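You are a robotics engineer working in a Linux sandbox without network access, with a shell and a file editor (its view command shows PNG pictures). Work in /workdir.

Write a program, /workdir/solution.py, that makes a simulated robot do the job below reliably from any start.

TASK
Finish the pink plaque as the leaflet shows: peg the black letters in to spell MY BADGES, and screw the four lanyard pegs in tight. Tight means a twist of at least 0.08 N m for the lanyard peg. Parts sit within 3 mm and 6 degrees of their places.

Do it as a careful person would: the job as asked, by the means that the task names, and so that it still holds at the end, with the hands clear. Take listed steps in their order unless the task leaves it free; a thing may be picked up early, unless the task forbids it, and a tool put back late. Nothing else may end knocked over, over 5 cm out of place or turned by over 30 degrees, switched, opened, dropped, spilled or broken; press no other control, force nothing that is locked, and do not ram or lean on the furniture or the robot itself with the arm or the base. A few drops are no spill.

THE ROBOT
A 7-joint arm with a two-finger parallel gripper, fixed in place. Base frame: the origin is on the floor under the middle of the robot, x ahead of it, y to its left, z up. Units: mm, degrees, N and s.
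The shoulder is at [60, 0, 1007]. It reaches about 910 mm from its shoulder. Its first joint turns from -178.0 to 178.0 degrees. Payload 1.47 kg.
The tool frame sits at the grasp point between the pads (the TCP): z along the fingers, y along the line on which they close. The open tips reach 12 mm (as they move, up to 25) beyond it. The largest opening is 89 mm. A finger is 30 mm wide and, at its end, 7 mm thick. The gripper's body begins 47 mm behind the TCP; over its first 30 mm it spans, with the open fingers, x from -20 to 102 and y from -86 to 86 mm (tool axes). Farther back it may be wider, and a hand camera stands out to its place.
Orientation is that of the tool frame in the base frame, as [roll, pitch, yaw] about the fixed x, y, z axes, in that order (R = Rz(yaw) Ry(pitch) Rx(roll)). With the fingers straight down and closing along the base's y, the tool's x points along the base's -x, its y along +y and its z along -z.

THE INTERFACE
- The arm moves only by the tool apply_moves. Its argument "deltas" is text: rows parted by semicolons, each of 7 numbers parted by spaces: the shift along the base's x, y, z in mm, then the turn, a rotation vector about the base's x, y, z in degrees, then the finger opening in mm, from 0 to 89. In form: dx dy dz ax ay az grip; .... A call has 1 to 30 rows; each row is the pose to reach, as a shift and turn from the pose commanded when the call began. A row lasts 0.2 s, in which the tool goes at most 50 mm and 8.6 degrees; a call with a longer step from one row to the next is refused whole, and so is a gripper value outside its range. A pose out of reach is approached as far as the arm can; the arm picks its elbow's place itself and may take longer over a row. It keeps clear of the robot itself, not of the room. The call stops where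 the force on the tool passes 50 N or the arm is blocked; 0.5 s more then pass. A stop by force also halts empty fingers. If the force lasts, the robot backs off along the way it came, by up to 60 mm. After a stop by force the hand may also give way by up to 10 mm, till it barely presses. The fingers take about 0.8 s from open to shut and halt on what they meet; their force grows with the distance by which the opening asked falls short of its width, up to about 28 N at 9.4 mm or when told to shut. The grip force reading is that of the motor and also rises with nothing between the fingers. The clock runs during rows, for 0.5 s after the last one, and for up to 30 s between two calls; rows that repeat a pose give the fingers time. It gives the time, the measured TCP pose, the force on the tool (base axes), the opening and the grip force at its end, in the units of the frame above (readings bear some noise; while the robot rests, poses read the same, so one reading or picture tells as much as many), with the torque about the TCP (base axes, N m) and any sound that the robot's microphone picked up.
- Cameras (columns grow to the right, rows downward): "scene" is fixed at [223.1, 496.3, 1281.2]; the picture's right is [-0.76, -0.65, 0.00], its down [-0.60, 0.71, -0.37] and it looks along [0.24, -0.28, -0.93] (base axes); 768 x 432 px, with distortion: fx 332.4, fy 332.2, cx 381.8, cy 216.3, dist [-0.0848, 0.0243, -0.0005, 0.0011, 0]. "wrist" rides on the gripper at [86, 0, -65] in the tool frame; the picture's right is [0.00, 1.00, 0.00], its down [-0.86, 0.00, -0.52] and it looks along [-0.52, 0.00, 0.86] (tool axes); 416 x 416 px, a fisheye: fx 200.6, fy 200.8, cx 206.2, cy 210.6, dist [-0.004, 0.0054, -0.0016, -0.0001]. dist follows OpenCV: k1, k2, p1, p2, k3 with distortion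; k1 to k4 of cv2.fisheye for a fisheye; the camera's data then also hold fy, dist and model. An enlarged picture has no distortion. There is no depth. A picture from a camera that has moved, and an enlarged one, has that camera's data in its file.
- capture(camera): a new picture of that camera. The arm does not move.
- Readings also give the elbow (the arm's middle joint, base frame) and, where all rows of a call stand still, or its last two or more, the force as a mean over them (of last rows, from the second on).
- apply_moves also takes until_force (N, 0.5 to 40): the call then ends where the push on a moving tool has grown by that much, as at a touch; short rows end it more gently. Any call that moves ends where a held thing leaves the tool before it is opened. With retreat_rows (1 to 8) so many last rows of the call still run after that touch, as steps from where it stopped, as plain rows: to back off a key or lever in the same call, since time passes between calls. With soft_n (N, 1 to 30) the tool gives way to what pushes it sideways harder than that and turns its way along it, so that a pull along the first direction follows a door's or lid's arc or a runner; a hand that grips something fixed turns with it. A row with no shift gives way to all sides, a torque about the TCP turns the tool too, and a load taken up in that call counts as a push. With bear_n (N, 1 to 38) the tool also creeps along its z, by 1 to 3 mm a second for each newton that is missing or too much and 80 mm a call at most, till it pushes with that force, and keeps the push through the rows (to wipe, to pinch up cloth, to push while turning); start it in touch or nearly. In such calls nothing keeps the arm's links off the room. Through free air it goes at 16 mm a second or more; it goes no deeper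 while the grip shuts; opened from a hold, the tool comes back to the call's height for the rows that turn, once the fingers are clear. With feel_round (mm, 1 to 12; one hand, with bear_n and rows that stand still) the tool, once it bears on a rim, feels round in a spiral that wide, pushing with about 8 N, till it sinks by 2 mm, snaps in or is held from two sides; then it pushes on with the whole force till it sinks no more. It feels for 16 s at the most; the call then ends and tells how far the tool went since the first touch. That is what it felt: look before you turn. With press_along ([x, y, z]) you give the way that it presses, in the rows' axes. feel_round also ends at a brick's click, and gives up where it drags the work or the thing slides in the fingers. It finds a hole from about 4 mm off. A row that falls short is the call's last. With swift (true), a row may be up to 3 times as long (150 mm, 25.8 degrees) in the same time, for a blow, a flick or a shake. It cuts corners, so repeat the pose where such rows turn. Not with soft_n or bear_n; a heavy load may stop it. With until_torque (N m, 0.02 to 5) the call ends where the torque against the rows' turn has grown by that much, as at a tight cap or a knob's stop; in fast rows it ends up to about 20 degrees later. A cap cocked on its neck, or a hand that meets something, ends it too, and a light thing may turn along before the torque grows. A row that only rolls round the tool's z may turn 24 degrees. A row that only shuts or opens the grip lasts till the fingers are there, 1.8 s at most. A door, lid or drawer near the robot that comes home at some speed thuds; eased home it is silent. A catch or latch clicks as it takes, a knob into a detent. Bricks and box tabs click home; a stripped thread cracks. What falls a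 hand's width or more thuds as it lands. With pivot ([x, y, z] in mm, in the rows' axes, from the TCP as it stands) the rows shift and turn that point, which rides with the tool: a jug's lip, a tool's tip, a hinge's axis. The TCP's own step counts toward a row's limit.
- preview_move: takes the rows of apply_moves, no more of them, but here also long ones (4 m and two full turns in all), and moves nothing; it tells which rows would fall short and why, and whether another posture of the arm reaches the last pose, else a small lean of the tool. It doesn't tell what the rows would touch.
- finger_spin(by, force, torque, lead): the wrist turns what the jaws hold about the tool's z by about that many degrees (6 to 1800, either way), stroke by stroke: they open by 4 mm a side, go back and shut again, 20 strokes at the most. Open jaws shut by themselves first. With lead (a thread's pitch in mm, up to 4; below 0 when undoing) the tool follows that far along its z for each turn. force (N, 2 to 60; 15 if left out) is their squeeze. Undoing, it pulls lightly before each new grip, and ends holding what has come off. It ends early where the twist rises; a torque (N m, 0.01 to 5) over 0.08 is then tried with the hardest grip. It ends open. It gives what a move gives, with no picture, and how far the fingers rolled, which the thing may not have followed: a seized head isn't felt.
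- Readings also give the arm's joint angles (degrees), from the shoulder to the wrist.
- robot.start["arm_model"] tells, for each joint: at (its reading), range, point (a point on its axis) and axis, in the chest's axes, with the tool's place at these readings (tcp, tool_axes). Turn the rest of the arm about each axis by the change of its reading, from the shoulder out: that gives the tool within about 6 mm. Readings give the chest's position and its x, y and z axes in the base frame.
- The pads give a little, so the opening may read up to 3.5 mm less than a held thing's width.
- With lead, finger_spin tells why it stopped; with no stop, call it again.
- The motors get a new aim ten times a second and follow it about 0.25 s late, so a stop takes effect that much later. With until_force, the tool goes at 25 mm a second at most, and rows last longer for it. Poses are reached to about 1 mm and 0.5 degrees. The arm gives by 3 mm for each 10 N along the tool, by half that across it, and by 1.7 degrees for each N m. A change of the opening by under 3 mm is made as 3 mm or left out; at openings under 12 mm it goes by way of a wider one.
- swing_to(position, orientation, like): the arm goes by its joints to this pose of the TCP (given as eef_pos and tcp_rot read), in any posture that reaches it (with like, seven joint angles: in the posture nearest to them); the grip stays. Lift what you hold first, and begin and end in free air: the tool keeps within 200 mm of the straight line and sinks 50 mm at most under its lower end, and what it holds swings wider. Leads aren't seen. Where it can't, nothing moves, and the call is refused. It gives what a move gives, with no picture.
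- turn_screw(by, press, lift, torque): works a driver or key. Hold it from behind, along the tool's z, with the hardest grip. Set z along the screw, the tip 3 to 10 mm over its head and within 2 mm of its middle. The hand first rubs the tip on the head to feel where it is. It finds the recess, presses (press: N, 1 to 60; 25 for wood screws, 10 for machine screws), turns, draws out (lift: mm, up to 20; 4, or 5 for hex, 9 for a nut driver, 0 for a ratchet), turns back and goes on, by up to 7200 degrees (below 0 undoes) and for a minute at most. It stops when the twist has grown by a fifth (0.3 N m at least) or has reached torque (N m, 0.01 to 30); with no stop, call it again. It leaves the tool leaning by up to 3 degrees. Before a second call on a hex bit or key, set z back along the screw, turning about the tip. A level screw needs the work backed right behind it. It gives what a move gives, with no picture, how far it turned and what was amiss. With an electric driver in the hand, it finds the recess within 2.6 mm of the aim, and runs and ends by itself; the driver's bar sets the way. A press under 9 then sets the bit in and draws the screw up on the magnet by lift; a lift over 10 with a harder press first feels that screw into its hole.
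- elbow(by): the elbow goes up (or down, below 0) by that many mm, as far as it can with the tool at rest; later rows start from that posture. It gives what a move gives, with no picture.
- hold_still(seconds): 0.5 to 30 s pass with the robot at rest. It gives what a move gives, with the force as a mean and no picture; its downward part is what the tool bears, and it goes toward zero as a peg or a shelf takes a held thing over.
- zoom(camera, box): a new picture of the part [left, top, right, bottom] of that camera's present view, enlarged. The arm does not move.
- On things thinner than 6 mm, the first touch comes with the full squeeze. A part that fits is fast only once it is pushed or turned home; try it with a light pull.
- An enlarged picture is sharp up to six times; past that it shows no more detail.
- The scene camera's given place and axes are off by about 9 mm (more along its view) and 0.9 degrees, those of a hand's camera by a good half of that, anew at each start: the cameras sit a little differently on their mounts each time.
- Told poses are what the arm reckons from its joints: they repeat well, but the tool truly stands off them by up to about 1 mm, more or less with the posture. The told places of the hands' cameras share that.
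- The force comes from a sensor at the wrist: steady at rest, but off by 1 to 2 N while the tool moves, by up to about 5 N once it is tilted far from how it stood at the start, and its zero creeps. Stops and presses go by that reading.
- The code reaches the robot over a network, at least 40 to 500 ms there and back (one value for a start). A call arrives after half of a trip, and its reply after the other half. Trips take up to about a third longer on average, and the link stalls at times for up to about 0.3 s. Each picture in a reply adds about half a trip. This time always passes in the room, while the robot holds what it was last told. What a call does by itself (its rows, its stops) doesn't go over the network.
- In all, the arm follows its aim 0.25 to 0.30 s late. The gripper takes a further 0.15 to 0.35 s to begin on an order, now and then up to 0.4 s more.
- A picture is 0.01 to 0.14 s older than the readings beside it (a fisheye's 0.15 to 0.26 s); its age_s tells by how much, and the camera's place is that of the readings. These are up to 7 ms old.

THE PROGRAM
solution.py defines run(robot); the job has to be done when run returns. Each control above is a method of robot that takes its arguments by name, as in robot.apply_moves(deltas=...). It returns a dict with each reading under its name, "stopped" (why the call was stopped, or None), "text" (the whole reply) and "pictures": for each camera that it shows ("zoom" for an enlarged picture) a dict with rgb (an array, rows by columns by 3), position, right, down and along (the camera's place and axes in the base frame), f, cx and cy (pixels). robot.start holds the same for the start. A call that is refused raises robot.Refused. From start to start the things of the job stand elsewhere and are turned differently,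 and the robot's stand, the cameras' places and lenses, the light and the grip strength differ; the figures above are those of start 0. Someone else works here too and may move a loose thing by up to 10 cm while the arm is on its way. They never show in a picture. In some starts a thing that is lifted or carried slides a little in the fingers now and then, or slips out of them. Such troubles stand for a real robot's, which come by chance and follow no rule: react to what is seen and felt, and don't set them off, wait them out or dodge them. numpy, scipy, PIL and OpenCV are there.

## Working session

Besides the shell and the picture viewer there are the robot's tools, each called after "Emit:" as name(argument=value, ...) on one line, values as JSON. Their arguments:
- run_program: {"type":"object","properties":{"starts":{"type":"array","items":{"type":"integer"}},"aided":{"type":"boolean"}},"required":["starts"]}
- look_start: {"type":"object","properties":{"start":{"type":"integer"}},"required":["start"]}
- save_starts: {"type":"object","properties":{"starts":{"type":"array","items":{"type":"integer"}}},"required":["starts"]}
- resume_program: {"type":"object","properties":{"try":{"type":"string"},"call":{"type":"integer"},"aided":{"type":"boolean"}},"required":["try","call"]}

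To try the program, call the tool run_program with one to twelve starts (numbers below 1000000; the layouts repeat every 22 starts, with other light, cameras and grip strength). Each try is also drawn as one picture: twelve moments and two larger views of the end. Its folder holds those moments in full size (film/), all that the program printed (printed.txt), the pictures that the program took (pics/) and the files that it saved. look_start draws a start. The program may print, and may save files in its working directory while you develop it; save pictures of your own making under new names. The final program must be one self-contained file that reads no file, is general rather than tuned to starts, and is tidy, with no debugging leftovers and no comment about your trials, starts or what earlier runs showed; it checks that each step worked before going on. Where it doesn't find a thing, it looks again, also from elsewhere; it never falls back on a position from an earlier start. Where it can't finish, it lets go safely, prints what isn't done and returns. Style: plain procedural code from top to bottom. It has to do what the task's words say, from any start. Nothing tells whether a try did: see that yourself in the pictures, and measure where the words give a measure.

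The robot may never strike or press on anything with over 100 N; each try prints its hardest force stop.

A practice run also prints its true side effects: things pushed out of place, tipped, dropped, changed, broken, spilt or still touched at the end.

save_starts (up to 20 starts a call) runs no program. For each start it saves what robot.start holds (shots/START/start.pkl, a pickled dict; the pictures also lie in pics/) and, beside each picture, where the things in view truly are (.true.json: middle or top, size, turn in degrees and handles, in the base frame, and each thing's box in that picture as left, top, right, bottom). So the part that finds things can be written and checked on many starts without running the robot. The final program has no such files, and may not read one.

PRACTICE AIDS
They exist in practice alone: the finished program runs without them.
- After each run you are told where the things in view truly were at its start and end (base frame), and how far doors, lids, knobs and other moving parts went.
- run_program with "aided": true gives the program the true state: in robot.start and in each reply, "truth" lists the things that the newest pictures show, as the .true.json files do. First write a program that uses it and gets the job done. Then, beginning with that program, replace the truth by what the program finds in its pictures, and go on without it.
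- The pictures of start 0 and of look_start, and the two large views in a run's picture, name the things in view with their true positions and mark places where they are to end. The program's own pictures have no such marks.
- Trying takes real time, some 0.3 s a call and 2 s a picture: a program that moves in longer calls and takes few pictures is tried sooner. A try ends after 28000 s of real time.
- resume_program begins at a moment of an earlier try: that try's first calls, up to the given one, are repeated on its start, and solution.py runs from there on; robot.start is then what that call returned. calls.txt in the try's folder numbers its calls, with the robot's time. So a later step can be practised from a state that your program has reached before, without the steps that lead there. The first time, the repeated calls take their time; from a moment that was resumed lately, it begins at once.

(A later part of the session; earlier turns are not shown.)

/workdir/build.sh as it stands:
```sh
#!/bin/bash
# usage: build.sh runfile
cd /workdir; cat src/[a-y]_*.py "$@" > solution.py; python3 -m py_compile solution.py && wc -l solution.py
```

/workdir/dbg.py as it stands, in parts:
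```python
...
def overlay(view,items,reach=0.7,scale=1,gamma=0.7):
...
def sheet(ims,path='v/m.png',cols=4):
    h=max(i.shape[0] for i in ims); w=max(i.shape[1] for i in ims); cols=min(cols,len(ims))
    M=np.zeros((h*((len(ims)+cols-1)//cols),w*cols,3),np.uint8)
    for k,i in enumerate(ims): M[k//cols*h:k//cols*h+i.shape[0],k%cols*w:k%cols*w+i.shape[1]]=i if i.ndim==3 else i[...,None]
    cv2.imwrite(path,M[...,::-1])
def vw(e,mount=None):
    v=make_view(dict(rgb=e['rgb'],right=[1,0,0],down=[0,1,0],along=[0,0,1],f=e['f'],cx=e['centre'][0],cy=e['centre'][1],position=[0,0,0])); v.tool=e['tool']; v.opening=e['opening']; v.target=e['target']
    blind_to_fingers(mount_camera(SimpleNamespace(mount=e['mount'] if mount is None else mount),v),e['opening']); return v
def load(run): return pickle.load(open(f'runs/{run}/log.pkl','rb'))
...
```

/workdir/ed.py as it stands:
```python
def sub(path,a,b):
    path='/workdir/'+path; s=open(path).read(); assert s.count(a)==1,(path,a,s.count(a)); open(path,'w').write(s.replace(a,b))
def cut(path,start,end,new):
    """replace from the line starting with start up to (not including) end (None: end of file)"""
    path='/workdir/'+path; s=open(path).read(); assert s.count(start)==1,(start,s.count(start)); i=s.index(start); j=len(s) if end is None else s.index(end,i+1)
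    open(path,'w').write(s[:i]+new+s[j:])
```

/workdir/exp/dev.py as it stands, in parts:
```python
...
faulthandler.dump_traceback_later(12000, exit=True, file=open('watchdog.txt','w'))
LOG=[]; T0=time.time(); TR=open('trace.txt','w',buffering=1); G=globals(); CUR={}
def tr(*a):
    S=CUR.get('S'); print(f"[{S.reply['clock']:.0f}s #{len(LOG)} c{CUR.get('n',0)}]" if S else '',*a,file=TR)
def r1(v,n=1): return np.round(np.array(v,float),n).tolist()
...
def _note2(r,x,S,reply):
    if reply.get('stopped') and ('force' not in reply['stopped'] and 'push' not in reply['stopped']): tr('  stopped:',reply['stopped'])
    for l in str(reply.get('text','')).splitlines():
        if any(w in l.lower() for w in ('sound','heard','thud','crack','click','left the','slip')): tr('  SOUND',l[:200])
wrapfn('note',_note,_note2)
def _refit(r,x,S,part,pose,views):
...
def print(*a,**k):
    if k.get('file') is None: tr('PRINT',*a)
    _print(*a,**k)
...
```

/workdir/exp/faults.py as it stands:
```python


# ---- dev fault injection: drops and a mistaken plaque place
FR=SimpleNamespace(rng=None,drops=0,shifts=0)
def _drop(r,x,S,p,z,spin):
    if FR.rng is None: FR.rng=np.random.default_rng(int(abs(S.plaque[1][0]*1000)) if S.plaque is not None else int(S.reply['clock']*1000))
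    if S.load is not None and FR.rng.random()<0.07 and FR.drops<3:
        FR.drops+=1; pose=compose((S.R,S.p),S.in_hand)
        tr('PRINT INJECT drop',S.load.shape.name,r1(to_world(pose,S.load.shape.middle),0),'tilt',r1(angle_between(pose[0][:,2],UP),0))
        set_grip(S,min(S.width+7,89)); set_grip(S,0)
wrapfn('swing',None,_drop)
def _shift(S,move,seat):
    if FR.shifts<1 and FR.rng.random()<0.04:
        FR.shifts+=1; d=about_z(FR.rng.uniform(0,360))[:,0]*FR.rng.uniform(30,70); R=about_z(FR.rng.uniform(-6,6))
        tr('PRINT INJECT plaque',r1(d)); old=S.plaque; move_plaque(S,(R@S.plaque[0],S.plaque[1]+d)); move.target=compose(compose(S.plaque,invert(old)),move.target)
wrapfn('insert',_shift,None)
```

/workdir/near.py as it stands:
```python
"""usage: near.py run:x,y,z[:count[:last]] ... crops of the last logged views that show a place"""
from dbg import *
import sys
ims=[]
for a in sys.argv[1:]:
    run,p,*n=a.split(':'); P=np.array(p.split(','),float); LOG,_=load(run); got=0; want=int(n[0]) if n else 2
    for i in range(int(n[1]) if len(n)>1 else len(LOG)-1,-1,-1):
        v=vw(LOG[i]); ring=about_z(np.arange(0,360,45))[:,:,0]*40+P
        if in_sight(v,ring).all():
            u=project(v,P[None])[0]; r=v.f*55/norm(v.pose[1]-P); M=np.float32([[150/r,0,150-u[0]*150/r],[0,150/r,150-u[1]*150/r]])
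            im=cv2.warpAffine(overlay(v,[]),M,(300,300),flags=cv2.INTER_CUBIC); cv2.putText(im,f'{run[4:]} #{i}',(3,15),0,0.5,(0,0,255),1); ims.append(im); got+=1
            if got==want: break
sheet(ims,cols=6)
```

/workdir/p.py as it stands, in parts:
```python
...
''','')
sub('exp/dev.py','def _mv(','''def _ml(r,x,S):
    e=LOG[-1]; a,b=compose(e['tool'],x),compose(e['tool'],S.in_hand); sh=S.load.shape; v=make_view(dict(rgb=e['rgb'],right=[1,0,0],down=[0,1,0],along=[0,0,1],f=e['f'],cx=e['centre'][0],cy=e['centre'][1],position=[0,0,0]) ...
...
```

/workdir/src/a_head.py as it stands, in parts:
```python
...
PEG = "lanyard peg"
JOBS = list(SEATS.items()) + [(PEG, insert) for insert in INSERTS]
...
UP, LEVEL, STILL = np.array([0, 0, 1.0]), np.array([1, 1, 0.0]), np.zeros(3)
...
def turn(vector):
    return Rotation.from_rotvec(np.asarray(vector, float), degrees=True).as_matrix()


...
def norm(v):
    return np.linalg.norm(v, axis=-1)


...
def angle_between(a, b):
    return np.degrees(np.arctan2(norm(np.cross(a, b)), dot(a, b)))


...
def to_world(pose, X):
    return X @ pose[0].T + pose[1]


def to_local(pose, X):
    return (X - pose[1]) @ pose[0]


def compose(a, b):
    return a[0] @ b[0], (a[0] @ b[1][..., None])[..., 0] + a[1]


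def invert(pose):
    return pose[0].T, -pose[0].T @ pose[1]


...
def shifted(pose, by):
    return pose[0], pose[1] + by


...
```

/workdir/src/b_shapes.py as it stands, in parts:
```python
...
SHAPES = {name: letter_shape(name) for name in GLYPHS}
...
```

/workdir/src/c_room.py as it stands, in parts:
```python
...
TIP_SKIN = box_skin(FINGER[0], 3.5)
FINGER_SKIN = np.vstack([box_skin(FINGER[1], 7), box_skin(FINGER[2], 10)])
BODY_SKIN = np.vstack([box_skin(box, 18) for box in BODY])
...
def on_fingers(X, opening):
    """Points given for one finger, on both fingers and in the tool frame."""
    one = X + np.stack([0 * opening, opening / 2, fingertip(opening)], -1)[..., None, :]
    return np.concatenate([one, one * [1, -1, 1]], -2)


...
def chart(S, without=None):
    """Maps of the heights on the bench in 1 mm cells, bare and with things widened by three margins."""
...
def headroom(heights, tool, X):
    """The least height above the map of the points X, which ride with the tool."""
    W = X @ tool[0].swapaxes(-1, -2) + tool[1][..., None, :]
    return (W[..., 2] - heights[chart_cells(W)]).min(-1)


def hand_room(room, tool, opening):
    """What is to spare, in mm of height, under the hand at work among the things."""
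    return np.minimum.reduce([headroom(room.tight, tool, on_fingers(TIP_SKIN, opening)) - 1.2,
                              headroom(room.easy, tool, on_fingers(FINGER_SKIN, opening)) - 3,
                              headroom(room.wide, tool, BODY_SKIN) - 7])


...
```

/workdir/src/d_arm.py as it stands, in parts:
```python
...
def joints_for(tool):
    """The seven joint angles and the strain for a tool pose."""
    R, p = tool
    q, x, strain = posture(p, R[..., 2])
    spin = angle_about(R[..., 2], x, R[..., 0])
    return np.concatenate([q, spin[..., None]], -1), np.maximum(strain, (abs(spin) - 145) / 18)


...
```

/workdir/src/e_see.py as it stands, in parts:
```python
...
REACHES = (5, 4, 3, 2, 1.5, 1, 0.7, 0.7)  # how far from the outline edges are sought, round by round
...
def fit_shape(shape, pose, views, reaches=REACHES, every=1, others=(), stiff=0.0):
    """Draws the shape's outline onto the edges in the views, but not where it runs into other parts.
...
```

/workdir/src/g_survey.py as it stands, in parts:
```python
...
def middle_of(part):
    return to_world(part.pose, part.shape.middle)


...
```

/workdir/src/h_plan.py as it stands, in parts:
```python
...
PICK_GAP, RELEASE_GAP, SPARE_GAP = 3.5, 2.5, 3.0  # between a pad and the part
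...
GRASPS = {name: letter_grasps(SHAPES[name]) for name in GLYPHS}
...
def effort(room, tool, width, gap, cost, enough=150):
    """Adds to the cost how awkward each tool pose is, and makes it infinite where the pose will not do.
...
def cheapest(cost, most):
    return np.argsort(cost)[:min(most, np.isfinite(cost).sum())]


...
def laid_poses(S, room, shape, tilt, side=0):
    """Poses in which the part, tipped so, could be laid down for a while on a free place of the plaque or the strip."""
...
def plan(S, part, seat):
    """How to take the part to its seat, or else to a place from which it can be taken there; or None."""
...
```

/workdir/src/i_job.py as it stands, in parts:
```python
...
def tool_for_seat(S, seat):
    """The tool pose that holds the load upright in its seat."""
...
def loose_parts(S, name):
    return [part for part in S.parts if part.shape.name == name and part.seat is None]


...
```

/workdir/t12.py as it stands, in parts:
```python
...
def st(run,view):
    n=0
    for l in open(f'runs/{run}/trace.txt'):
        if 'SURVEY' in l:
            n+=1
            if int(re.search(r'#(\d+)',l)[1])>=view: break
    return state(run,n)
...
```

```bash
cd /workdir && awk '/^\[3[5-9][0-9]s|^\[4[0-9][0-9]s|^\[5[0-9][0-9]s|^\[6[0-9][0-9]s|^\[7[0-9][0-9]s/' runs/020_start69/trace.txt | cut -c1-200; echo; awk '/^\[6[7-9][0-9]s|^\[7[0-9][0-9]s|^\[8[0-9][0-9]s|^\[9[0-9][0-9]s|^\[10[0-9][0-9]s|^\[12[0-9][0-9]s/' runs/020_start75/trace.txt | cut -c1-200; cat dbg.py core.py | head -60
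```

```text
[350s #56 c199]   picked True w 51.1 of 51.6
[352s #57 c201]    held A 0.98 d [0.4, -1.3, -0.3] ang 0.3
[352s #58 c201]    plaque [-0.14, -0.29, -0.08] -0.04  7 0 doubt 1
[354s #59 c202]    held A 0.99 d [-0.0, -0.0, -0.0] ang 0.1
[361s #59 c207]   touch [0.0, 0.0, 0.0] -> -0.05 F [0.0, -0.4, 0.1]
[367s #60 c210]    plaque [0.19, -0.11, 0.15] -0.02  7 0 doubt 2
[367s #61 c210]    fit A 1.0 d [-0.2, -0.1, -0.1] ang 0.3
[367s #61 c210]   OK A [0.3, -0.1, 0.3]
[372s #62 c214]    plaque [0.09, -0.09, -0.51] 0.11  6 0 doubt 3
[372s #62 c214] MOVE D final at [816.0, 100.0, 752.0] tilt 12.0 cost 6.2 w 53.8 theta 75.0 pitch 32.0 roll 0.0 q [5.0, 60.0, 0.0, 65.0, 30.0, 33.0, -34.0]
[379s #63 c218]    fit D 0.94 d [-0.2, -0.5, 1.3] ang 4.6
[384s #64 c219]    fit D 0.7 d [-0.1, 0.2, -0.2] ang 1.4
[392s #64 c224]   picked True w 52.9 of 53.8
[401s #65 c229]    held D 0.97 d [-0.2, 0.6, 0.4] ang 2.9
[401s #66 c229]    plaque [0.11, 0.07, -0.23] 0.01  5 0 doubt 1
[401s #66 c229] PRINT Setback in seat_part: it sits badly in the fingers.
[433s #70 c250] SURVEY 4 A*B*EGM*SY*llll ['strip', 'block'] True [616.9, 357.2, 760.0]
[438s #71 c253]    plaque [-0.25, 0.34, 0.44] 0.03  7 0 doubt 3
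[495s #85 c298]    fit D 0.83 d [-0.0, -0.0, -0.0] ang 0.1
[495s #85 c298] SURVEY 14 A*B*DEGM*SY*llll ['strip', 'block'] True [617.0, 357.2, 760.5]
[495s #85 c298] BENCH A*B*DEGM*SY*llll ['strip', 'block'] True
[495s #85 c298] MOVE D final at [816.0, 102.0, 754.0] tilt 12.0 cost 6.2 w 53.8 theta -105.0 pitch -32.0 roll 0.0 q [5.0, 63.0, 0.0, 59.0, 22.0, 40.0, 152.0]
[533s #86 c306]    fit D 0.89 d [-0.5, -0.3, -1.0] ang 2.2
[538s #87 c307]    fit D 0.78 d [-0.6, -0.2, 1.7] ang 2.5
[546s #87 c312]   picked True w 52.9 of 53.8
[553s #88 c317]    held D 0.82 d [0.4, -3.5, 1.1] ang 2.5
[553s #89 c317]    plaque [0.2, 0.25, -0.28] 0.23  6 0 doubt 1
[553s #89 c317] PRINT Setback in seat_part: it sits badly in the fingers.
[588s #93 c339] SURVEY 4 A*B*EGM*SY*llll ['strip', 'block'] True [616.8, 357.2, 760.2]
[593s #94 c342]    plaque [-0.06, 0.34, 0.35] -0.0  7 0 doubt 3
[657s #108 c387]    fit D 0.78 d [-0.1, -0.0, -0.2] ang 1.9
[657s #108 c387] SURVEY 14 A*B*DEGM*SY*llll ['strip', 'block'] True [617.1, 356.9, 760.6]
[657s #108 c387] BENCH A*B*DEGM*SY*llll ['strip', 'block'] True
[657s #108 c387] MOVE D DETOUR at [819.0, 101.0, 753.0] tilt 13.0 cost 2.3 w 55.1 theta 60.0 pitch 32.0 roll 0.0 q [6.0, 62.0, 0.0, 62.0, 13.0, 35.0, -7.0]
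[699s #109 c396]    fit D 0.94 d [0.2, 0.2, 0.3] ang 1.5
[706s #110 c397]    fit D 0.83 d [-0.0, -0.1, 0.1] ang 0.6
[714s #110 c402]   picked True w 54.7 of 55.1
[741s #114 c420]    fit D 0.88 d [-0.0, 0.0, -0.0] ang 0.0
[741s #114 c420] SURVEY 4 A*B*DEGM*SY*llll ['strip', 'block'] True [616.9, 357.1, 760.6]
[748s #115 c423]    plaque [0.26, 0.55, -0.06] 0.18  7 0 doubt 3
[748s #115 c423] MOVE D final at [593.0, 148.0, 770.0] tilt 13.0 cost -0.7 w 51.6 theta 90.0 pitch -8.0 roll 0.0 q [12.0, 26.0, 0.0, 116.0, 31.0, 35.0, 47.0]
[756s #116 c428]    fit D 0.95 d [-0.2, -0.4, 0.3] ang 0.6
[760s #117 c429]    fit D 0.96 d [0.0, 0.1, -0.2] ang 0.5
[768s #117 c434]   picked True w 51.5 of 51.6
[774s #118 c437]    held D 0.95 d [2.3, -1.4, -3.8] ang 3.4
[774s #119 c437]    plaque [-0.23, -0.26, -0.23] -0.02  6 0 doubt 1
[775s #120 c438]    held D 0.98 d [-0.0, -0.0, 0.0] ang 0.1
[780s #120 c441]   touch [0.0, 0.0, 0.0] -> 0.3 F [-0.6, 0.4, 0.3]
[786s #121 c444]    plaque [0.04, 0.07, 0.41] -0.01  7 0 doubt 2
[786s #122 c444]    fit D 0.97 d [-0.4, 0.0, -0.2] ang 0.5
[786s #122 c444]   OK D [0.4, 0.1, 0.3]
[792s #123 c448]    plaque [-0.18, 0.12, -0.59] 0.13  8 0 doubt 3
[792s #123 c448] MOVE G final at [154.0, 524.0, 755.0] tilt 1.0 cost -0.9 w 51.4 theta 100.0 pitch -8.0 roll 0.0 q [80.0, 32.0, 0.0, 104.0, -0.0, 50.0, 2.0]

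[681s #109 c388] SURVEY 4 A*B*D*E*G*M*S*Y*llll ['strip', 'block'] True [504.9, 273.8, 758.7]
[687s #110 c391]    plaque [0.13, -0.26, -0.0] 0.0  1 0 doubt 3
[687s #110 c391] MOVE lanyard peg final at [776.0, 82.0, 755.0] tilt 81.0 cost 3.0 w 25.9 theta 100.0 pitch -35.0 roll 0.0 q [15.0, 50.0, 0.0, 86.0, -75.0, 38.0, 100.0]
[696s #111 c397]    fit l 0.96 d [3.8, -0.5, -3.4] ang 1.1
[702s #112 c398]    fit l 0.79 d [-0.3, 0.6, 2.0] ang 0.5
[711s #112 c403]   picked True w 25.5 of 25.9
[720s #113 c409] PRINT Setback in seat_part: its place in the fingers cannot be made out.
[760s #117 c432] SURVEY 4 A*B*D*E*G*M*S*Y*lll ['strip', 'block'] True [505.4, 273.5, 758.7]
[766s #118 c435]    plaque [-0.51, -0.04, -0.0] 0.0  1 0 doubt 3
[766s #118 c435] MOVE lanyard peg final at [542.0, -90.0, 751.0] tilt 82.0 cost 3.3 w 25.9 theta 90.0 pitch -50.0 roll 0.0 q [2.0, 25.0, 0.0, 122.0, -49.0, 45.0, 130.0]
[776s #119 c441]    fit l 0.97 d [0.3, -0.3, 0.5] ang 0.2
[780s #120 c442]    fit l 0.94 d [-0.0, 0.1, 0.5] ang 1.1
[788s #120 c447]   picked True w 26.0 of 25.9
[797s #121 c453]    held l 0.82 d [0.2, 0.4, -0.1] ang 1.1
[797s #122 c453]    plaque [0.0, 0.0, 0.0] 0.0 none 0 0 doubt 1
[805s #122 c459]   touch [-6.5, -6.2, -0.0] -> 9.03 F [-0.2, -0.6, -0.3]
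[807s #123 c461]    held l 0.81 d [-0.1, 0.0, -0.0] ang 0.2
[815s #123 c467]   touch [0.0, 0.0, 0.0] -> 6.43 F [-0.1, -0.6, -0.5]
[829s #124 c475]    fit l 0.97 d [-0.2, 0.0, -0.0] ang 0.4
[943s #124 c480]   stopped: the twist at the wrist rose to the torque asked for
[947s #125 c482]    fit l 0.99 d [0.2, -1.8, -0.3] ang 0.2
[947s #125 c482]   OK peg
[953s #126 c486]    plaque [0.59, 0.08, 0.0] 0.0  1 0 doubt 3
[953s #126 c486] MOVE lanyard peg final at [626.0, -135.0, 751.0] tilt 82.0 cost 4.6 w 25.9 theta 90.0 pitch -35.0 roll 0.0 q [-21.0, 30.0, 0.0, 120.0, 101.0, 32.0, -138.0]
[967s #127 c492]    fit l 0.95 d [-0.1, 0.0, 0.9] ang 0.1
[973s #128 c493]    fit l 0.96 d [-0.0, 0.1, -0.2] ang 0.1
[981s #128 c498]   picked True w 25.5 of 25.9
[990s #129 c505] PRINT Setback in seat_part: its place in the fingers cannot be made out.
[1027s #133 c528] SURVEY 4 A*B*D*E*G*M*S*Y*ll* ['strip', 'block'] True [505.7, 272.1, 758.7]
[1035s #134 c531]    plaque [0.28, -0.0, 0.0] -0.0  1 0 doubt 3
[1035s #134 c531] MOVE lanyard peg final at [464.0, -4.0, 751.0] tilt 82.0 cost 5.8 w 25.9 theta 90.0 pitch -40.0 roll 0.0 q [19.0, 14.0, 0.0, 142.0, -68.0, 46.0, 146.0]
[1047s #135 c537]    fit l 0.97 d [-0.1, 0.1, 1.0] ang 0.1
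[1051s #136 c538]    fit l 0.97 d [0.2, -0.0, -0.5] ang 0.0
[1059s #136 c543]   picked True w 26.0 of 25.9
[1067s #137 c550]    held l 0.79 d [0.6, 0.4, -0.0] ang 0.4
[1067s #138 c550]    plaque [-0.52, 0.24, 0.04] 0.0  1 0 doubt 1
[1075s #138 c556]   touch [-6.5, -6.2, -0.0] -> 9.24 F [-0.3, -0.9, 0.0]
[1077s #139 c558]    held l 0.74 d [0.0, -0.1, 0.0] ang 0.5
[1085s #139 c564]   touch [0.0, 0.0, 0.0] -> 6.23 F [-0.2, -0.8, 0.0]
[1096s #140 c571]    fit l 0.96 d [0.0, 0.1, 0.1] ang 0.3
[1211s #140 c576]   stopped: the twist at the wrist rose to the torque asked for
[1214s #141 c578]    fit l 0.97 d [-0.3, -0.3, 0.1] ang 0.2
[1214s #141 c578]   OK peg
[1220s #142 c582]    plaque [0.5, -0.11, 0.0] 0.0  1 0 doubt 3
[1286s #156 c627]    fit l 0.96 d [-0.0, 0.0, 0.0] ang 0.0
[1286s #156 c627]    fit l 0.84 d [-0.0, 0.0, -0.0] ang 0.1
[1286s #156 c627] SURVEY 14 A*B*D*E*G*M*S*Y*lll*l* ['strip', 'block'] True [505.7, 272.1, 758.7]
[1286s #156 c627] BENCH A*B*D*E*G*M*S*Y*lll*l* ['strip', 'block'] True
[1286s #156 c627] MOVE lanyard peg final at [626.0, -135.0, 752.0] tilt 82.0 cost 5.6 w 25.9 theta 90.0 pitch -35.0 roll 0.0 q [-21.0, 29.0, 0.0, 120.0, 101.0, 32.0, -138.0]
from core import *
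import pickle,json,glob,time
def overlay(view,items,reach=0.7,scale=1,gamma=0.7):
    im=np.ascontiguousarray((255*(view.rgb/255)**gamma).astype(np.uint8)); im=cv2.resize(im,None,fx=scale,fy=scale,interpolation=cv2.INTER_CUBIC)
    for shape,pose in items:
        X,out=outline(shape,to_local(pose,view.pose[1]))
        if len(X)==0: continue
        W=to_world(pose,X); seen=in_sight(view,W)&in_sight(view,to_world(pose,X+reach*out))
        off,found=edge_offsets(view,W,out@pose[0].T,reach); tol=0.15+0.5*norm(pose[1]-view.pose[1])/view.f
        for u,s,f,o in zip(project(view,W),seen,found,off):
            col=(0,0,255) if not s else (255,0,0) if not f else (0,255,0) if abs(o)<tol else (255,255,0)
            cv2.circle(im,tuple(int(round((a+.5)*scale-.5)) for a in np.clip(u,-99,9999)),1 if scale>1 else 0,col,-1)
    return im
def sheet(ims,path='v/m.png',cols=4):
    h=max(i.shape[0] for i in ims); w=max(i.shape[1] for i in ims); cols=min(cols,len(ims))
    M=np.zeros((h*((len(ims)+cols-1)//cols),w*cols,3),np.uint8)
    for k,i in enumerate(ims): M[k//cols*h:k//cols*h+i.shape[0],k%cols*w:k%cols*w+i.shape[1]]=i if i.ndim==3 else i[...,None]
    cv2.imwrite(path,M[...,::-1])
def vw(e,mount=None):
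    v=make_view(dict(rgb=e['rgb'],right=[1,0,0],down=[0,1,0],along=[0,0,1],f=e['f'],cx=e['centre'][0],cy=e['centre'][1],position=[0,0,0])); v.tool=e['tool']; v.opening=e['opening']; v.target=e['target']
    blind_to_fingers(mount_camera(SimpleNamespace(mount=e['mount'] if mount is None else mount),v),e['opening']); return v
def load(run): return pickle.load(open(f'runs/{run}/log.pkl','rb'))
def true_start(k): return json.load(open(f'shots/{k%22}/pics/000_scene.true.json'))['things']
def dots(im,px,col,r=4):
    for u in px: cv2.circle(im,tuple(int(round(a)) for a in np.clip(u,-99,9999)),r,col,1)
    return im
def state(run,n):
    d=pickle.load(open(f'runs/{run}/state{n}.pkl','rb')); S=SimpleNamespace(**d); S.load=None; S.shunned={}
    S.parts=[SimpleNamespace(shape=SHAPES[a],pose=b,seat=c,score=2) for a,b,c in d['parts']]; return S
import glob,os
_d=os.path.dirname(os.path.abspath(__file__))
exec(compile(''.join(open(f).read() for f in sorted(glob.glob(_d+'/src/[a-y]_*.py'))),'core_cat','exec'))
```

```bash
cd /workdir && export OMP_NUM_THREADS=1 OPENBLAS_NUM_THREADS=1 && cat > t17.py <<'E'
from dbg import *
import sys
ims=[]
for a in sys.argv[1:]:
    run,n=a.split(':'); LOG,_=load(run); e=LOG[int(n)-1]; v=vw(e)
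    items=[(SHAPES[f[0]],f[1]) for f in e['fits'][:1]]
    im=cv2.resize(overlay(v,items,0.7,2),(400,400),interpolation=cv2.INTER_AREA); cv2.putText(im,f'{a} {e["tag"]} br{v.bright:.0f}',(3,15),0,0.45,(0,0,255),1); ims.append(im)
sheet(ims,cols=3)
E
python3 t17.py 020_start75:113 020_start75:129 020_start75:121 020_start75:137 020_start75:139 020_start69:64
```

```text
(no output)
```

View /workdir/v/m.png

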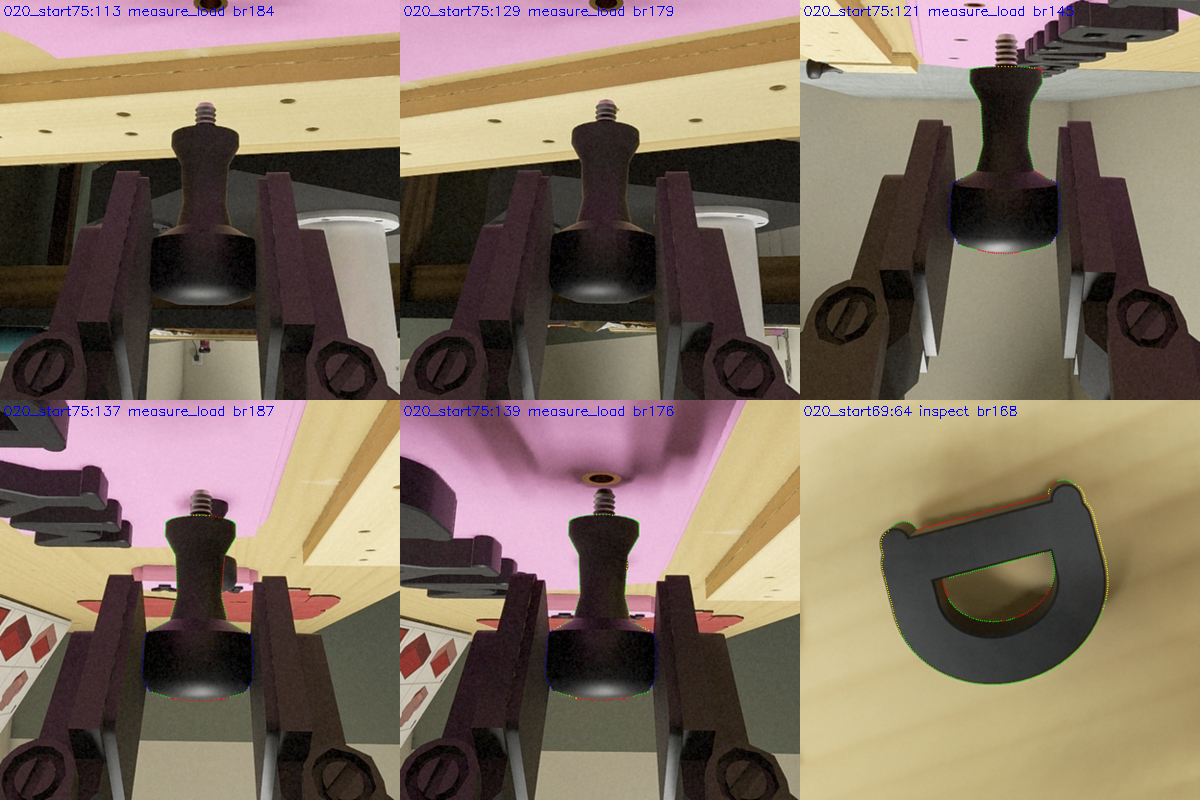

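```bash
cd /workdir && export OMP_NUM_THREADS=1 OPENBLAS_NUM_THREADS=1 && cat > t18.py <<'E'
from dbg import *
import sys
LOG,_=load('020_start75'); ims=[]
for n in (113,129):
    # pose at pick-up from the last inspect fit and the tool pose is not logged; rebuild it from the target
    e=LOG[n-1]; v=vw(e); sh=SHAPES[PEG]
    for tilt in (0,4,-4):
      for off in (0,1.5,-3):
        R=turn(v.tool[0][:,1]*tilt); pose=(R,e['target']-R@sh.middle+off*v.tool[0][:,0])
        a=fit_shape(sh,pose,[v],REACHES[4:],stiff=0.15); b=fit_shape(sh,pose,[v],stiff=0.15)
        print(n,tilt,off,[ (round(f[1],2),np.round(to_local(v.tool,to_world(f[0],np.array([0,0,-8.]))),1).tolist(),round(angle_between(f[0][0][:,2],UP),1)) for f in (a,b)])
    ims.append(cv2.resize(overlay(v,[(sh,b[0])],0.7,2),(400,400),interpolation=cv2.INTER_AREA))
sheet(ims)
E
python3 t18.py; grep -h "held l" runs/0{13,14,17,19,20}_start*/trace.txt | awk '{print $6}' | sort -n | head -30 | tr '\n' ' '; grep -c "cannot be made out" runs/0{13,14,17,18,19,20}_start*/trace.txt | grep -v ":0";  grep -c "sits badly" runs/0{13,14,17,18,19,20}_start*/trace.txt | grep -v ":0"
```

```text
113 0 0 [(np.float64(0.34), [14.8, -0.1, 50.7], np.float64(0.5)), (np.float64(0.34), [14.8, -0.1, 50.7], np.float64(0.4))]
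113 0 1.5 [(np.float64(0.31), [14.5, -0.1, 51.1], np.float64(0.5)), (np.float64(0.34), [14.8, -0.1, 50.7], np.float64(0.5))]
113 0 -3 [(np.float64(0.34), [14.8, -0.1, 50.7], np.float64(0.5)), (np.float64(0.25), [23.3, 1.8, 38.3], np.float64(2.6))]
113 4 0 [(np.float64(0.35), [15.2, -0.1, 50.6], np.float64(2.4)), (np.float64(0.35), [15.2, -0.1, 50.6], np.float64(2.3))]
113 4 1.5 [(np.float64(0.09), [21.2, 0.0, 45.6], np.float64(3.6)), (np.float64(0.35), [15.2, -0.1, 50.6], np.float64(2.4))]
113 4 -3 [(np.float64(0.35), [15.2, -0.1, 50.6], np.float64(2.4)), (np.float64(0.35), [24.8, 1.9, 37.1], np.float64(3.7))]
113 -4 0 [(np.float64(0.3), [14.5, -0.0, 50.6], np.float64(1.7)), (np.float64(0.26), [18.8, 0.5, 42.3], np.float64(8.5))]
113 -4 1.5 [(np.float64(0.29), [14.1, -0.0, 51.2], np.float64(1.7)), (np.float64(0.3), [14.5, -0.0, 50.6], np.float64(1.7))]
113 -4 -3 [(np.float64(0.3), [14.5, -0.0, 50.6], np.float64(1.7)), (np.float64(0.31), [19.9, -0.1, 40.4], np.float64(9.5))]
129 0 0 [(np.float64(0.37), [16.1, 0.1, 50.1], np.float64(0.4)), (np.float64(0.32), [22.8, 1.4, 40.7], np.float64(1.1))]
129 0 1.5 [(np.float64(0.37), [16.1, 0.1, 50.1], np.float64(0.4)), (np.float64(0.31), [22.8, 1.5, 40.7], np.float64(1.1))]
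129 0 -3 [(np.float64(0.37), [16.1, 0.1, 50.1], np.float64(0.5)), (np.float64(0.3), [22.8, 1.5, 40.7], np.float64(1.3))]
129 4 0 [(np.float64(0.4), [16.5, 0.1, 50.0], np.float64(1.3)), (np.float64(0.37), [23.3, 1.4, 40.6], np.float64(2.6))]
129 4 1.5 [(np.float64(0.4), [16.5, 0.1, 50.0], np.float64(1.3)), (np.float64(0.37), [23.3, 1.4, 40.6], np.float64(2.7))]
129 4 -3 [(np.float64(0.18), [22.6, 1.6, 41.0], np.float64(3.7)), (np.float64(0.37), [23.3, 1.3, 40.5], np.float64(2.6))]
129 -4 0 [(np.float64(0.34), [15.5, 0.0, 50.5], np.float64(2.3)), (np.float64(0.34), [20.3, 1.5, 42.5], np.float64(6.0))]
129 -4 1.5 [(np.float64(0.34), [15.5, 0.0, 50.5], np.float64(2.3)), (np.float64(0.33), [20.8, 1.4, 42.1], np.float64(5.0))]
129 -4 -3 [(np.float64(0.18), [17.5, 0.6, 44.5], np.float64(4.4)), (np.float64(0.31), [20.1, 1.4, 42.8], np.float64(5.9))]
0.53 0.58 0.68 0.69 0.7 0.7 0.7 0.71 0.71 0.72 0.72 0.74 0.76 0.76 0.77 0.77 0.78 0.78 0.78 0.78 0.79 0.79 0.79 0.8 0.8 0.8 0.8 0.8 0.81 0.81 runs/013_start3/trace.txt:1
runs/018_start28/trace.txt:1
runs/018_start32/trace.txt:2
runs/018_start40/trace.txt:1
runs/020_start75/trace.txt:2
runs/014_start9/trace.txt:2
runs/018_start28/trace.txt:1
runs/018_start32/trace.txt:2
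runs/019_start54/trace.txt:1
runs/019_start56/trace.txt:1
runs/020_start69/trace.txt:2
```

```bash
cd /workdir && export OMP_NUM_THREADS=1 OPENBLAS_NUM_THREADS=1 && grep -B4 "sits badly" runs/014_start9/trace.txt runs/018_start28/trace.txt runs/019_start5[46]/trace.txt | cut -c1-170 | grep -v "plaque \[" ; cat > t19.py <<'E'
from t12 import *
for run,view,job,w in (('020_start69',65,4,52.9),('020_start69',88,4,52.9)):
    S=st(run,view); LOG,_=load(run); e=LOG[view-1]; name,pose,share=e['fits'][0]
    S.parts=[p for p in S.parts if p.shape.name!=name]; S.load=SimpleNamespace(shape=SHAPES[name]); S.R,S.p=e['tool']; S.plaque=e['plaque']; room=chart(S)
    for P in (e['from'],pose):
        S.in_hand=compose(invert(e['tool']),P); hover=shifted(tool_for_seat(S,JOBS[job][1]),13*UP); w=np.float64(w)
        print(run,view,'room',hand_room(room,hover,w),[headroom(room.tight, hover, on_fingers(TIP_SKIN, w)) - 1.2,headroom(room.easy, hover, on_fingers(FINGER_SKIN, w)) - 3,headroom(room.wide, hover, BODY_SKIN) - 7],'q',np.round(joints_for(hover)[0]),joints_for(hover)[1])
E
python3 t19.py
```

```text
runs/014_start9/trace.txt-[510s #83 c287]    fit l 0.5 d [4.4, 3.3, 3.5] ang 13.2
runs/014_start9/trace.txt-[510s #83 c287]    fit l 0.34 d [-1.4, -1.0, 0.1] ang 2.2
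runs/014_start9/trace.txt-[510s #83 c287]    fit l 0.46 d [-6.8, -4.8, 0.2] ang 15.5
runs/014_start9/trace.txt-[514s #83 c290]   touch [0.0, 0.0, 0.0] -> 9.12 F [-0.2, 0.2, 0.9]
runs/014_start9/trace.txt:[515s #83 c291] PRINT Setback with the lanyard peg: it sits badly in the fingers.
--
runs/014_start9/trace.txt-[662s #98 c373]    fit l 0.22 d [7.6, 4.8, -0.5] ang 3.2
runs/014_start9/trace.txt-[662s #98 c373]    fit l 0.2 d [1.2, 1.1, 1.6] ang 2.7
runs/014_start9/trace.txt-[662s #98 c373]    fit l 0.42 d [-9.3, -6.3, -1.0] ang 19.4
runs/014_start9/trace.txt:[662s #99 c373] PRINT Setback with the lanyard peg: it sits badly in the fingers.
--
runs/018_start28/trace.txt-[2866s #401 c1486]    fit l 0.47 d [2.0, 4.3, 5.6] ang 0.1
runs/018_start28/trace.txt-[2866s #401 c1486]    fit l 0.26 d [-1.2, -1.2, -1.5] ang 0.3
runs/018_start28/trace.txt-[2866s #401 c1486]    fit l 0.26 d [0.3, 1.3, 3.7] ang 0.3
runs/018_start28/trace.txt-[2875s #401 c1491]   touch [1.2, 0.0, 0.0] -> -2.58 F [1.3, 0.4, 0.9]
runs/018_start28/trace.txt:[2876s #401 c1492] PRINT Setback in seat_part: it sits badly in the fingers.
--
runs/019_start54/trace.txt-[2461s #263 c1080]    fit l 0.57 d [2.6, -5.2, 4.2] ang 1.7
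runs/019_start54/trace.txt-[2461s #263 c1080]    fit l 0.35 d [-0.2, 0.8, -1.2] ang 2.9
runs/019_start54/trace.txt-[2461s #263 c1080]    fit l 0.38 d [1.5, -2.9, 2.8] ang 3.0
runs/019_start54/trace.txt:[2461s #264 c1080] PRINT Setback in seat_part: it sits badly in the fingers.
--
runs/019_start56/trace.txt-[1025s #110 c440]    fit B 0.65 d [-0.0, -0.0, 0.1] ang 0.2
runs/019_start56/trace.txt-[1035s #110 c445]   picked True w 51.7 of 51.6
runs/019_start56/trace.txt-[1050s #111 c451]    fit B 0.95 d [2.6, -2.1, -1.7] ang 10.3
runs/019_start56/trace.txt:[1050s #112 c451] PRINT Setback in seat_part: it sits badly in the fingers.
020_start69 65 room 14.346504771614878 [np.float64(14.346504771614878), np.float64(32.19184814224434), np.float64(50.013608206153094)] q [  20.   67.    0.   44.   32.   79. -110.] 0.939575711281358
020_start69 65 room 15.108963878466557 [np.float64(15.108963878466557), np.float64(30.078395569163945), np.float64(35.97405164370457)] q [  20.   77.    0.   25.   30.   89. -105.] 1.3142857142857127
020_start69 88 room 12.664295204458472 [np.float64(12.664295204458472), np.float64(31.630179442537496), np.float64(20.70163817386947)] q [20. 66.  0. 44. 32. 78. 70.] 0.9106683877975286
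020_start69 88 room 10.494057144806039 [np.float64(10.494057144806039), np.float64(29.8900642948812), np.float64(18.03901436877959)] q [20. 73.  0. 32. 32. 85. 71.] 1.251655521281695
```

```bash
cd /workdir && export OMP_NUM_THREADS=1 OPENBLAS_NUM_THREADS=1 && python3 near.py 020_start79:458,306,757:6:180 020_start83:531,273,757:6:200
```

```text
(no output)
```

View /workdir/v/m.png

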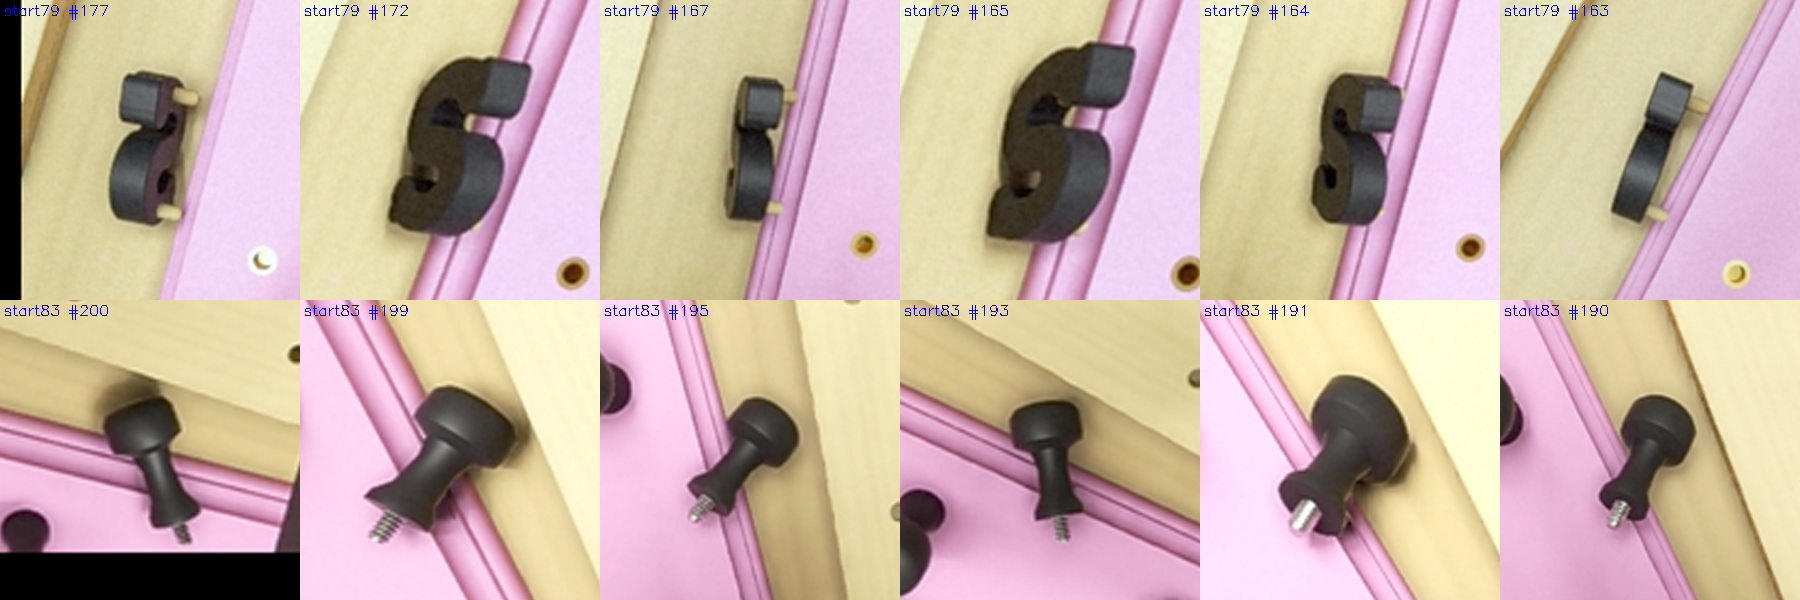

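```bash
cd /workdir && export OMP_NUM_THREADS=1 OPENBLAS_NUM_THREADS=1 && cat > t20.py <<'E'
from t12 import *
for run,view,job in (('020_start83',182,11),('020_start79',122,7)):
    S=st(run,view); name,seat=JOBS[job]; part=loose_parts(S,name)[0]; now=angle_between(part.pose[0][:,2],UP)
    print(run,np.round(middle_of(part),1),'tilt',now,'origin z',part.pose[1][2]-S.table,'low',to_world(part.pose,part.shape.cloud)[:,2].min()-S.table,'in plaque',np.round(to_local(S.plaque,middle_of(part))))
    g=GRASPS[name]; room=chart(S,part)
    c=effort(room,compose(part.pose,g.tool),g.width,PICK_GAP,g.cost,99999); k=cheapest(c,99999); print(len(k),np.unique(g.width[k].round(),return_counts=True))
    for i in k[:8]: print(round(c[i],1),g.width[i],'lean in part',round(angle_between(g.tool[0][i][:,2],-UP)),'world',round(angle_between(part.pose[0]@g.tool[0][i][:,2],-UP)))
    t=time.time(); m=plan(S,part,seat); print(m and (m.final,m.width,angle_between(m.target[0][:,2],UP)),time.time()-t)
    for tilt in (82,90,100,115,125): print(tilt,len(laid_poses(S,room,part.shape,tilt)[0]))
E
python3 t20.py
```

```text
020_start83 [531.5 273.3 756.8] tilt 117.77531056155067 origin z 28.098651397046183 low -0.6014742634685035 in plaque [ 23. -85.  -2.]
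0 (array([], dtype=float64), array([], dtype=int64))
None 0.333937406539917
82 144
90 144
100 144
115 144
125 144
020_start79 [457.8 306.3 757.2] tilt 90.24420439646133 origin z 16.132291696817788 low -1.8540879795287992 in plaque [140. -90.  -3.]
0 (array([], dtype=float64), array([], dtype=int64))
None 2.05346941947937
82 100
90 100
100 100
115 98
125 98
```

```bash
cd /workdir && python3 - <<'E'
from ed import *
sub('exp/dev.py',"""    if reply.get('stopped') and ('force' not in reply['stopped'] and 'push' not in reply['stopped']): tr('  stopped:',reply['stopped'])""",
"""    if reply.get('stopped') and ('force' not in reply['stopped'] and 'push' not in reply['stopped']): tr('  stopped:',reply['stopped'])
    elif reply.get('stopped') or norm(S.force)>10:
        key=''.join(c for c in str(reply.get('stopped')) if not c.isdigit()); who=[sys._getframe(k).f_code.co_name for k in range(2,7)]
        print(f"[{reply['clock']:.0f}s]",reply.get('stopped'),r1(S.force),r1(S.p),who,file=ST)""")
sub('exp/dev.py',"G=globals()","ST=open('stops.txt','w',buffering=1); G=globals()")
E
./build.sh exp/dev.py exp/faults.py; diff <(cat src/*.py) <(cat old/src_020/*.py) && echo same
```

```text
1886 solution.py
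same
```

Emit:
run_program(starts=[74], aided=true)

```text
start 74: the program ran to its end; ended at 1766 s after 908 calls; force stops 0; side effects: none; picture: runs/021_start74/film.png
truly, at the start (base frame, mm): pink badge plaque middle [590.0, 301.0, 750.0], turned -48.0 degrees; thick letter m middle [387.0, 257.0, 758.0], turned -51.0 degrees; thick letter y middle [490.0, 154.0, 758.0], turned -55.0 degrees; thick letter b middle [129.0, 485.0, 747.0], turned 33.0 degrees; thick letter a middle [393.0, 134.0, 749.0], turned -142.0 degrees; thick letter d middle [459.0, 84.0, 748.0], turned -59.0 degrees; thick letter g middle [152.0, 397.0, 750.0], turned -107.0 degrees; thick letter e middle [346.0, 189.0, 750.0], turned -60.0 degrees; thick letter s middle [255.0, 506.0, 750.0], turned 127.0 degrees; lanyard peg middle [661.0, 31.0, 751.0], turned -24.0 degrees; lanyard peg middle [516.0, 24.0, 751.0], turned -37.0 degrees; lanyard peg middle [786.0, 29.0, 751.0], turned -20.0 degrees; lanyard peg middle [695.0, -53.0, 772.0], turned -49.0 degrees; drying strip middle [412.0, 231.0, 748.0], turned -45.0 degrees
truly, at the end (base frame, mm): pink badge plaque middle [588.0, 297.0, 750.0], turned -48.0 degrees; thick letter m middle [486.0, 452.0, 761.0], turned -49.0 degrees; thick letter y middle [524.0, 410.0, 761.0], turned -48.0 degrees; thick letter b middle [571.0, 356.0, 761.0], turned -48.0 degrees; thick letter a middle [605.0, 318.0, 761.0], turned -48.0 degrees; thick letter d middle [640.0, 279.0, 761.0], turned -48.0 degrees; thick letter g middle [673.0, 242.0, 761.0], turned -48.0 degrees; thick letter e middle [705.0, 205.0, 761.0], turned -48.0 degrees; thick letter s middle [735.0, 171.0, 761.0], turned -48.0 degrees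; lanyard peg middle [666.0, 146.0, 776.0], turned -48.0 degrees; lanyard peg middle [593.0, 228.0, 776.0], turned -53.0 degrees; lanyard peg middle [520.0, 311.0, 776.0], turned -64.0 degrees; lanyard peg middle [447.0, 393.0, 776.0], turned -96.0 degrees; drying strip middle [412.0, 231.0, 748.0], turned -45.0 degrees; plaque leaflet middle [744.0, 469.0, 873.0], turned -51.0 degrees; drying block middle [660.0, -51.0, 748.0], turned -49.0 degrees
truly, parts that move: red gift box right inner wall turns from 90 (shut) to 0 (open) degrees: 0 at the start, 0 to 0 on the way, 0 at the end; red gift box right wall top turns from 90 (shut) to 0 (open) degrees: 0 at the start, 0 to 0 on the way, 0 at the end; red gift box right outer wall turns from 90 (shut) to 0 (open) degrees: 0 at the start, 0 to 0 on the way, 0 at the end; red gift box right front ear turns from 90 (shut) to 0 (open) degrees: -0 at the start, -0 to -0 on the way, -0 at the end; red gift box right back ear turns from 90 (shut) to 0 (open) degrees: 0 at the start, 0 to 0 on the way, 0 at the end
Setback in seat_part: it slipped out of the fingers.
Setback in seat_part: it slipped out of the fingers.
Setback in seat_part: it slipped out of the fingers.
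Setback in seat_part: it slipped out of the fingers.
All letters are in and all pegs are tight.
```

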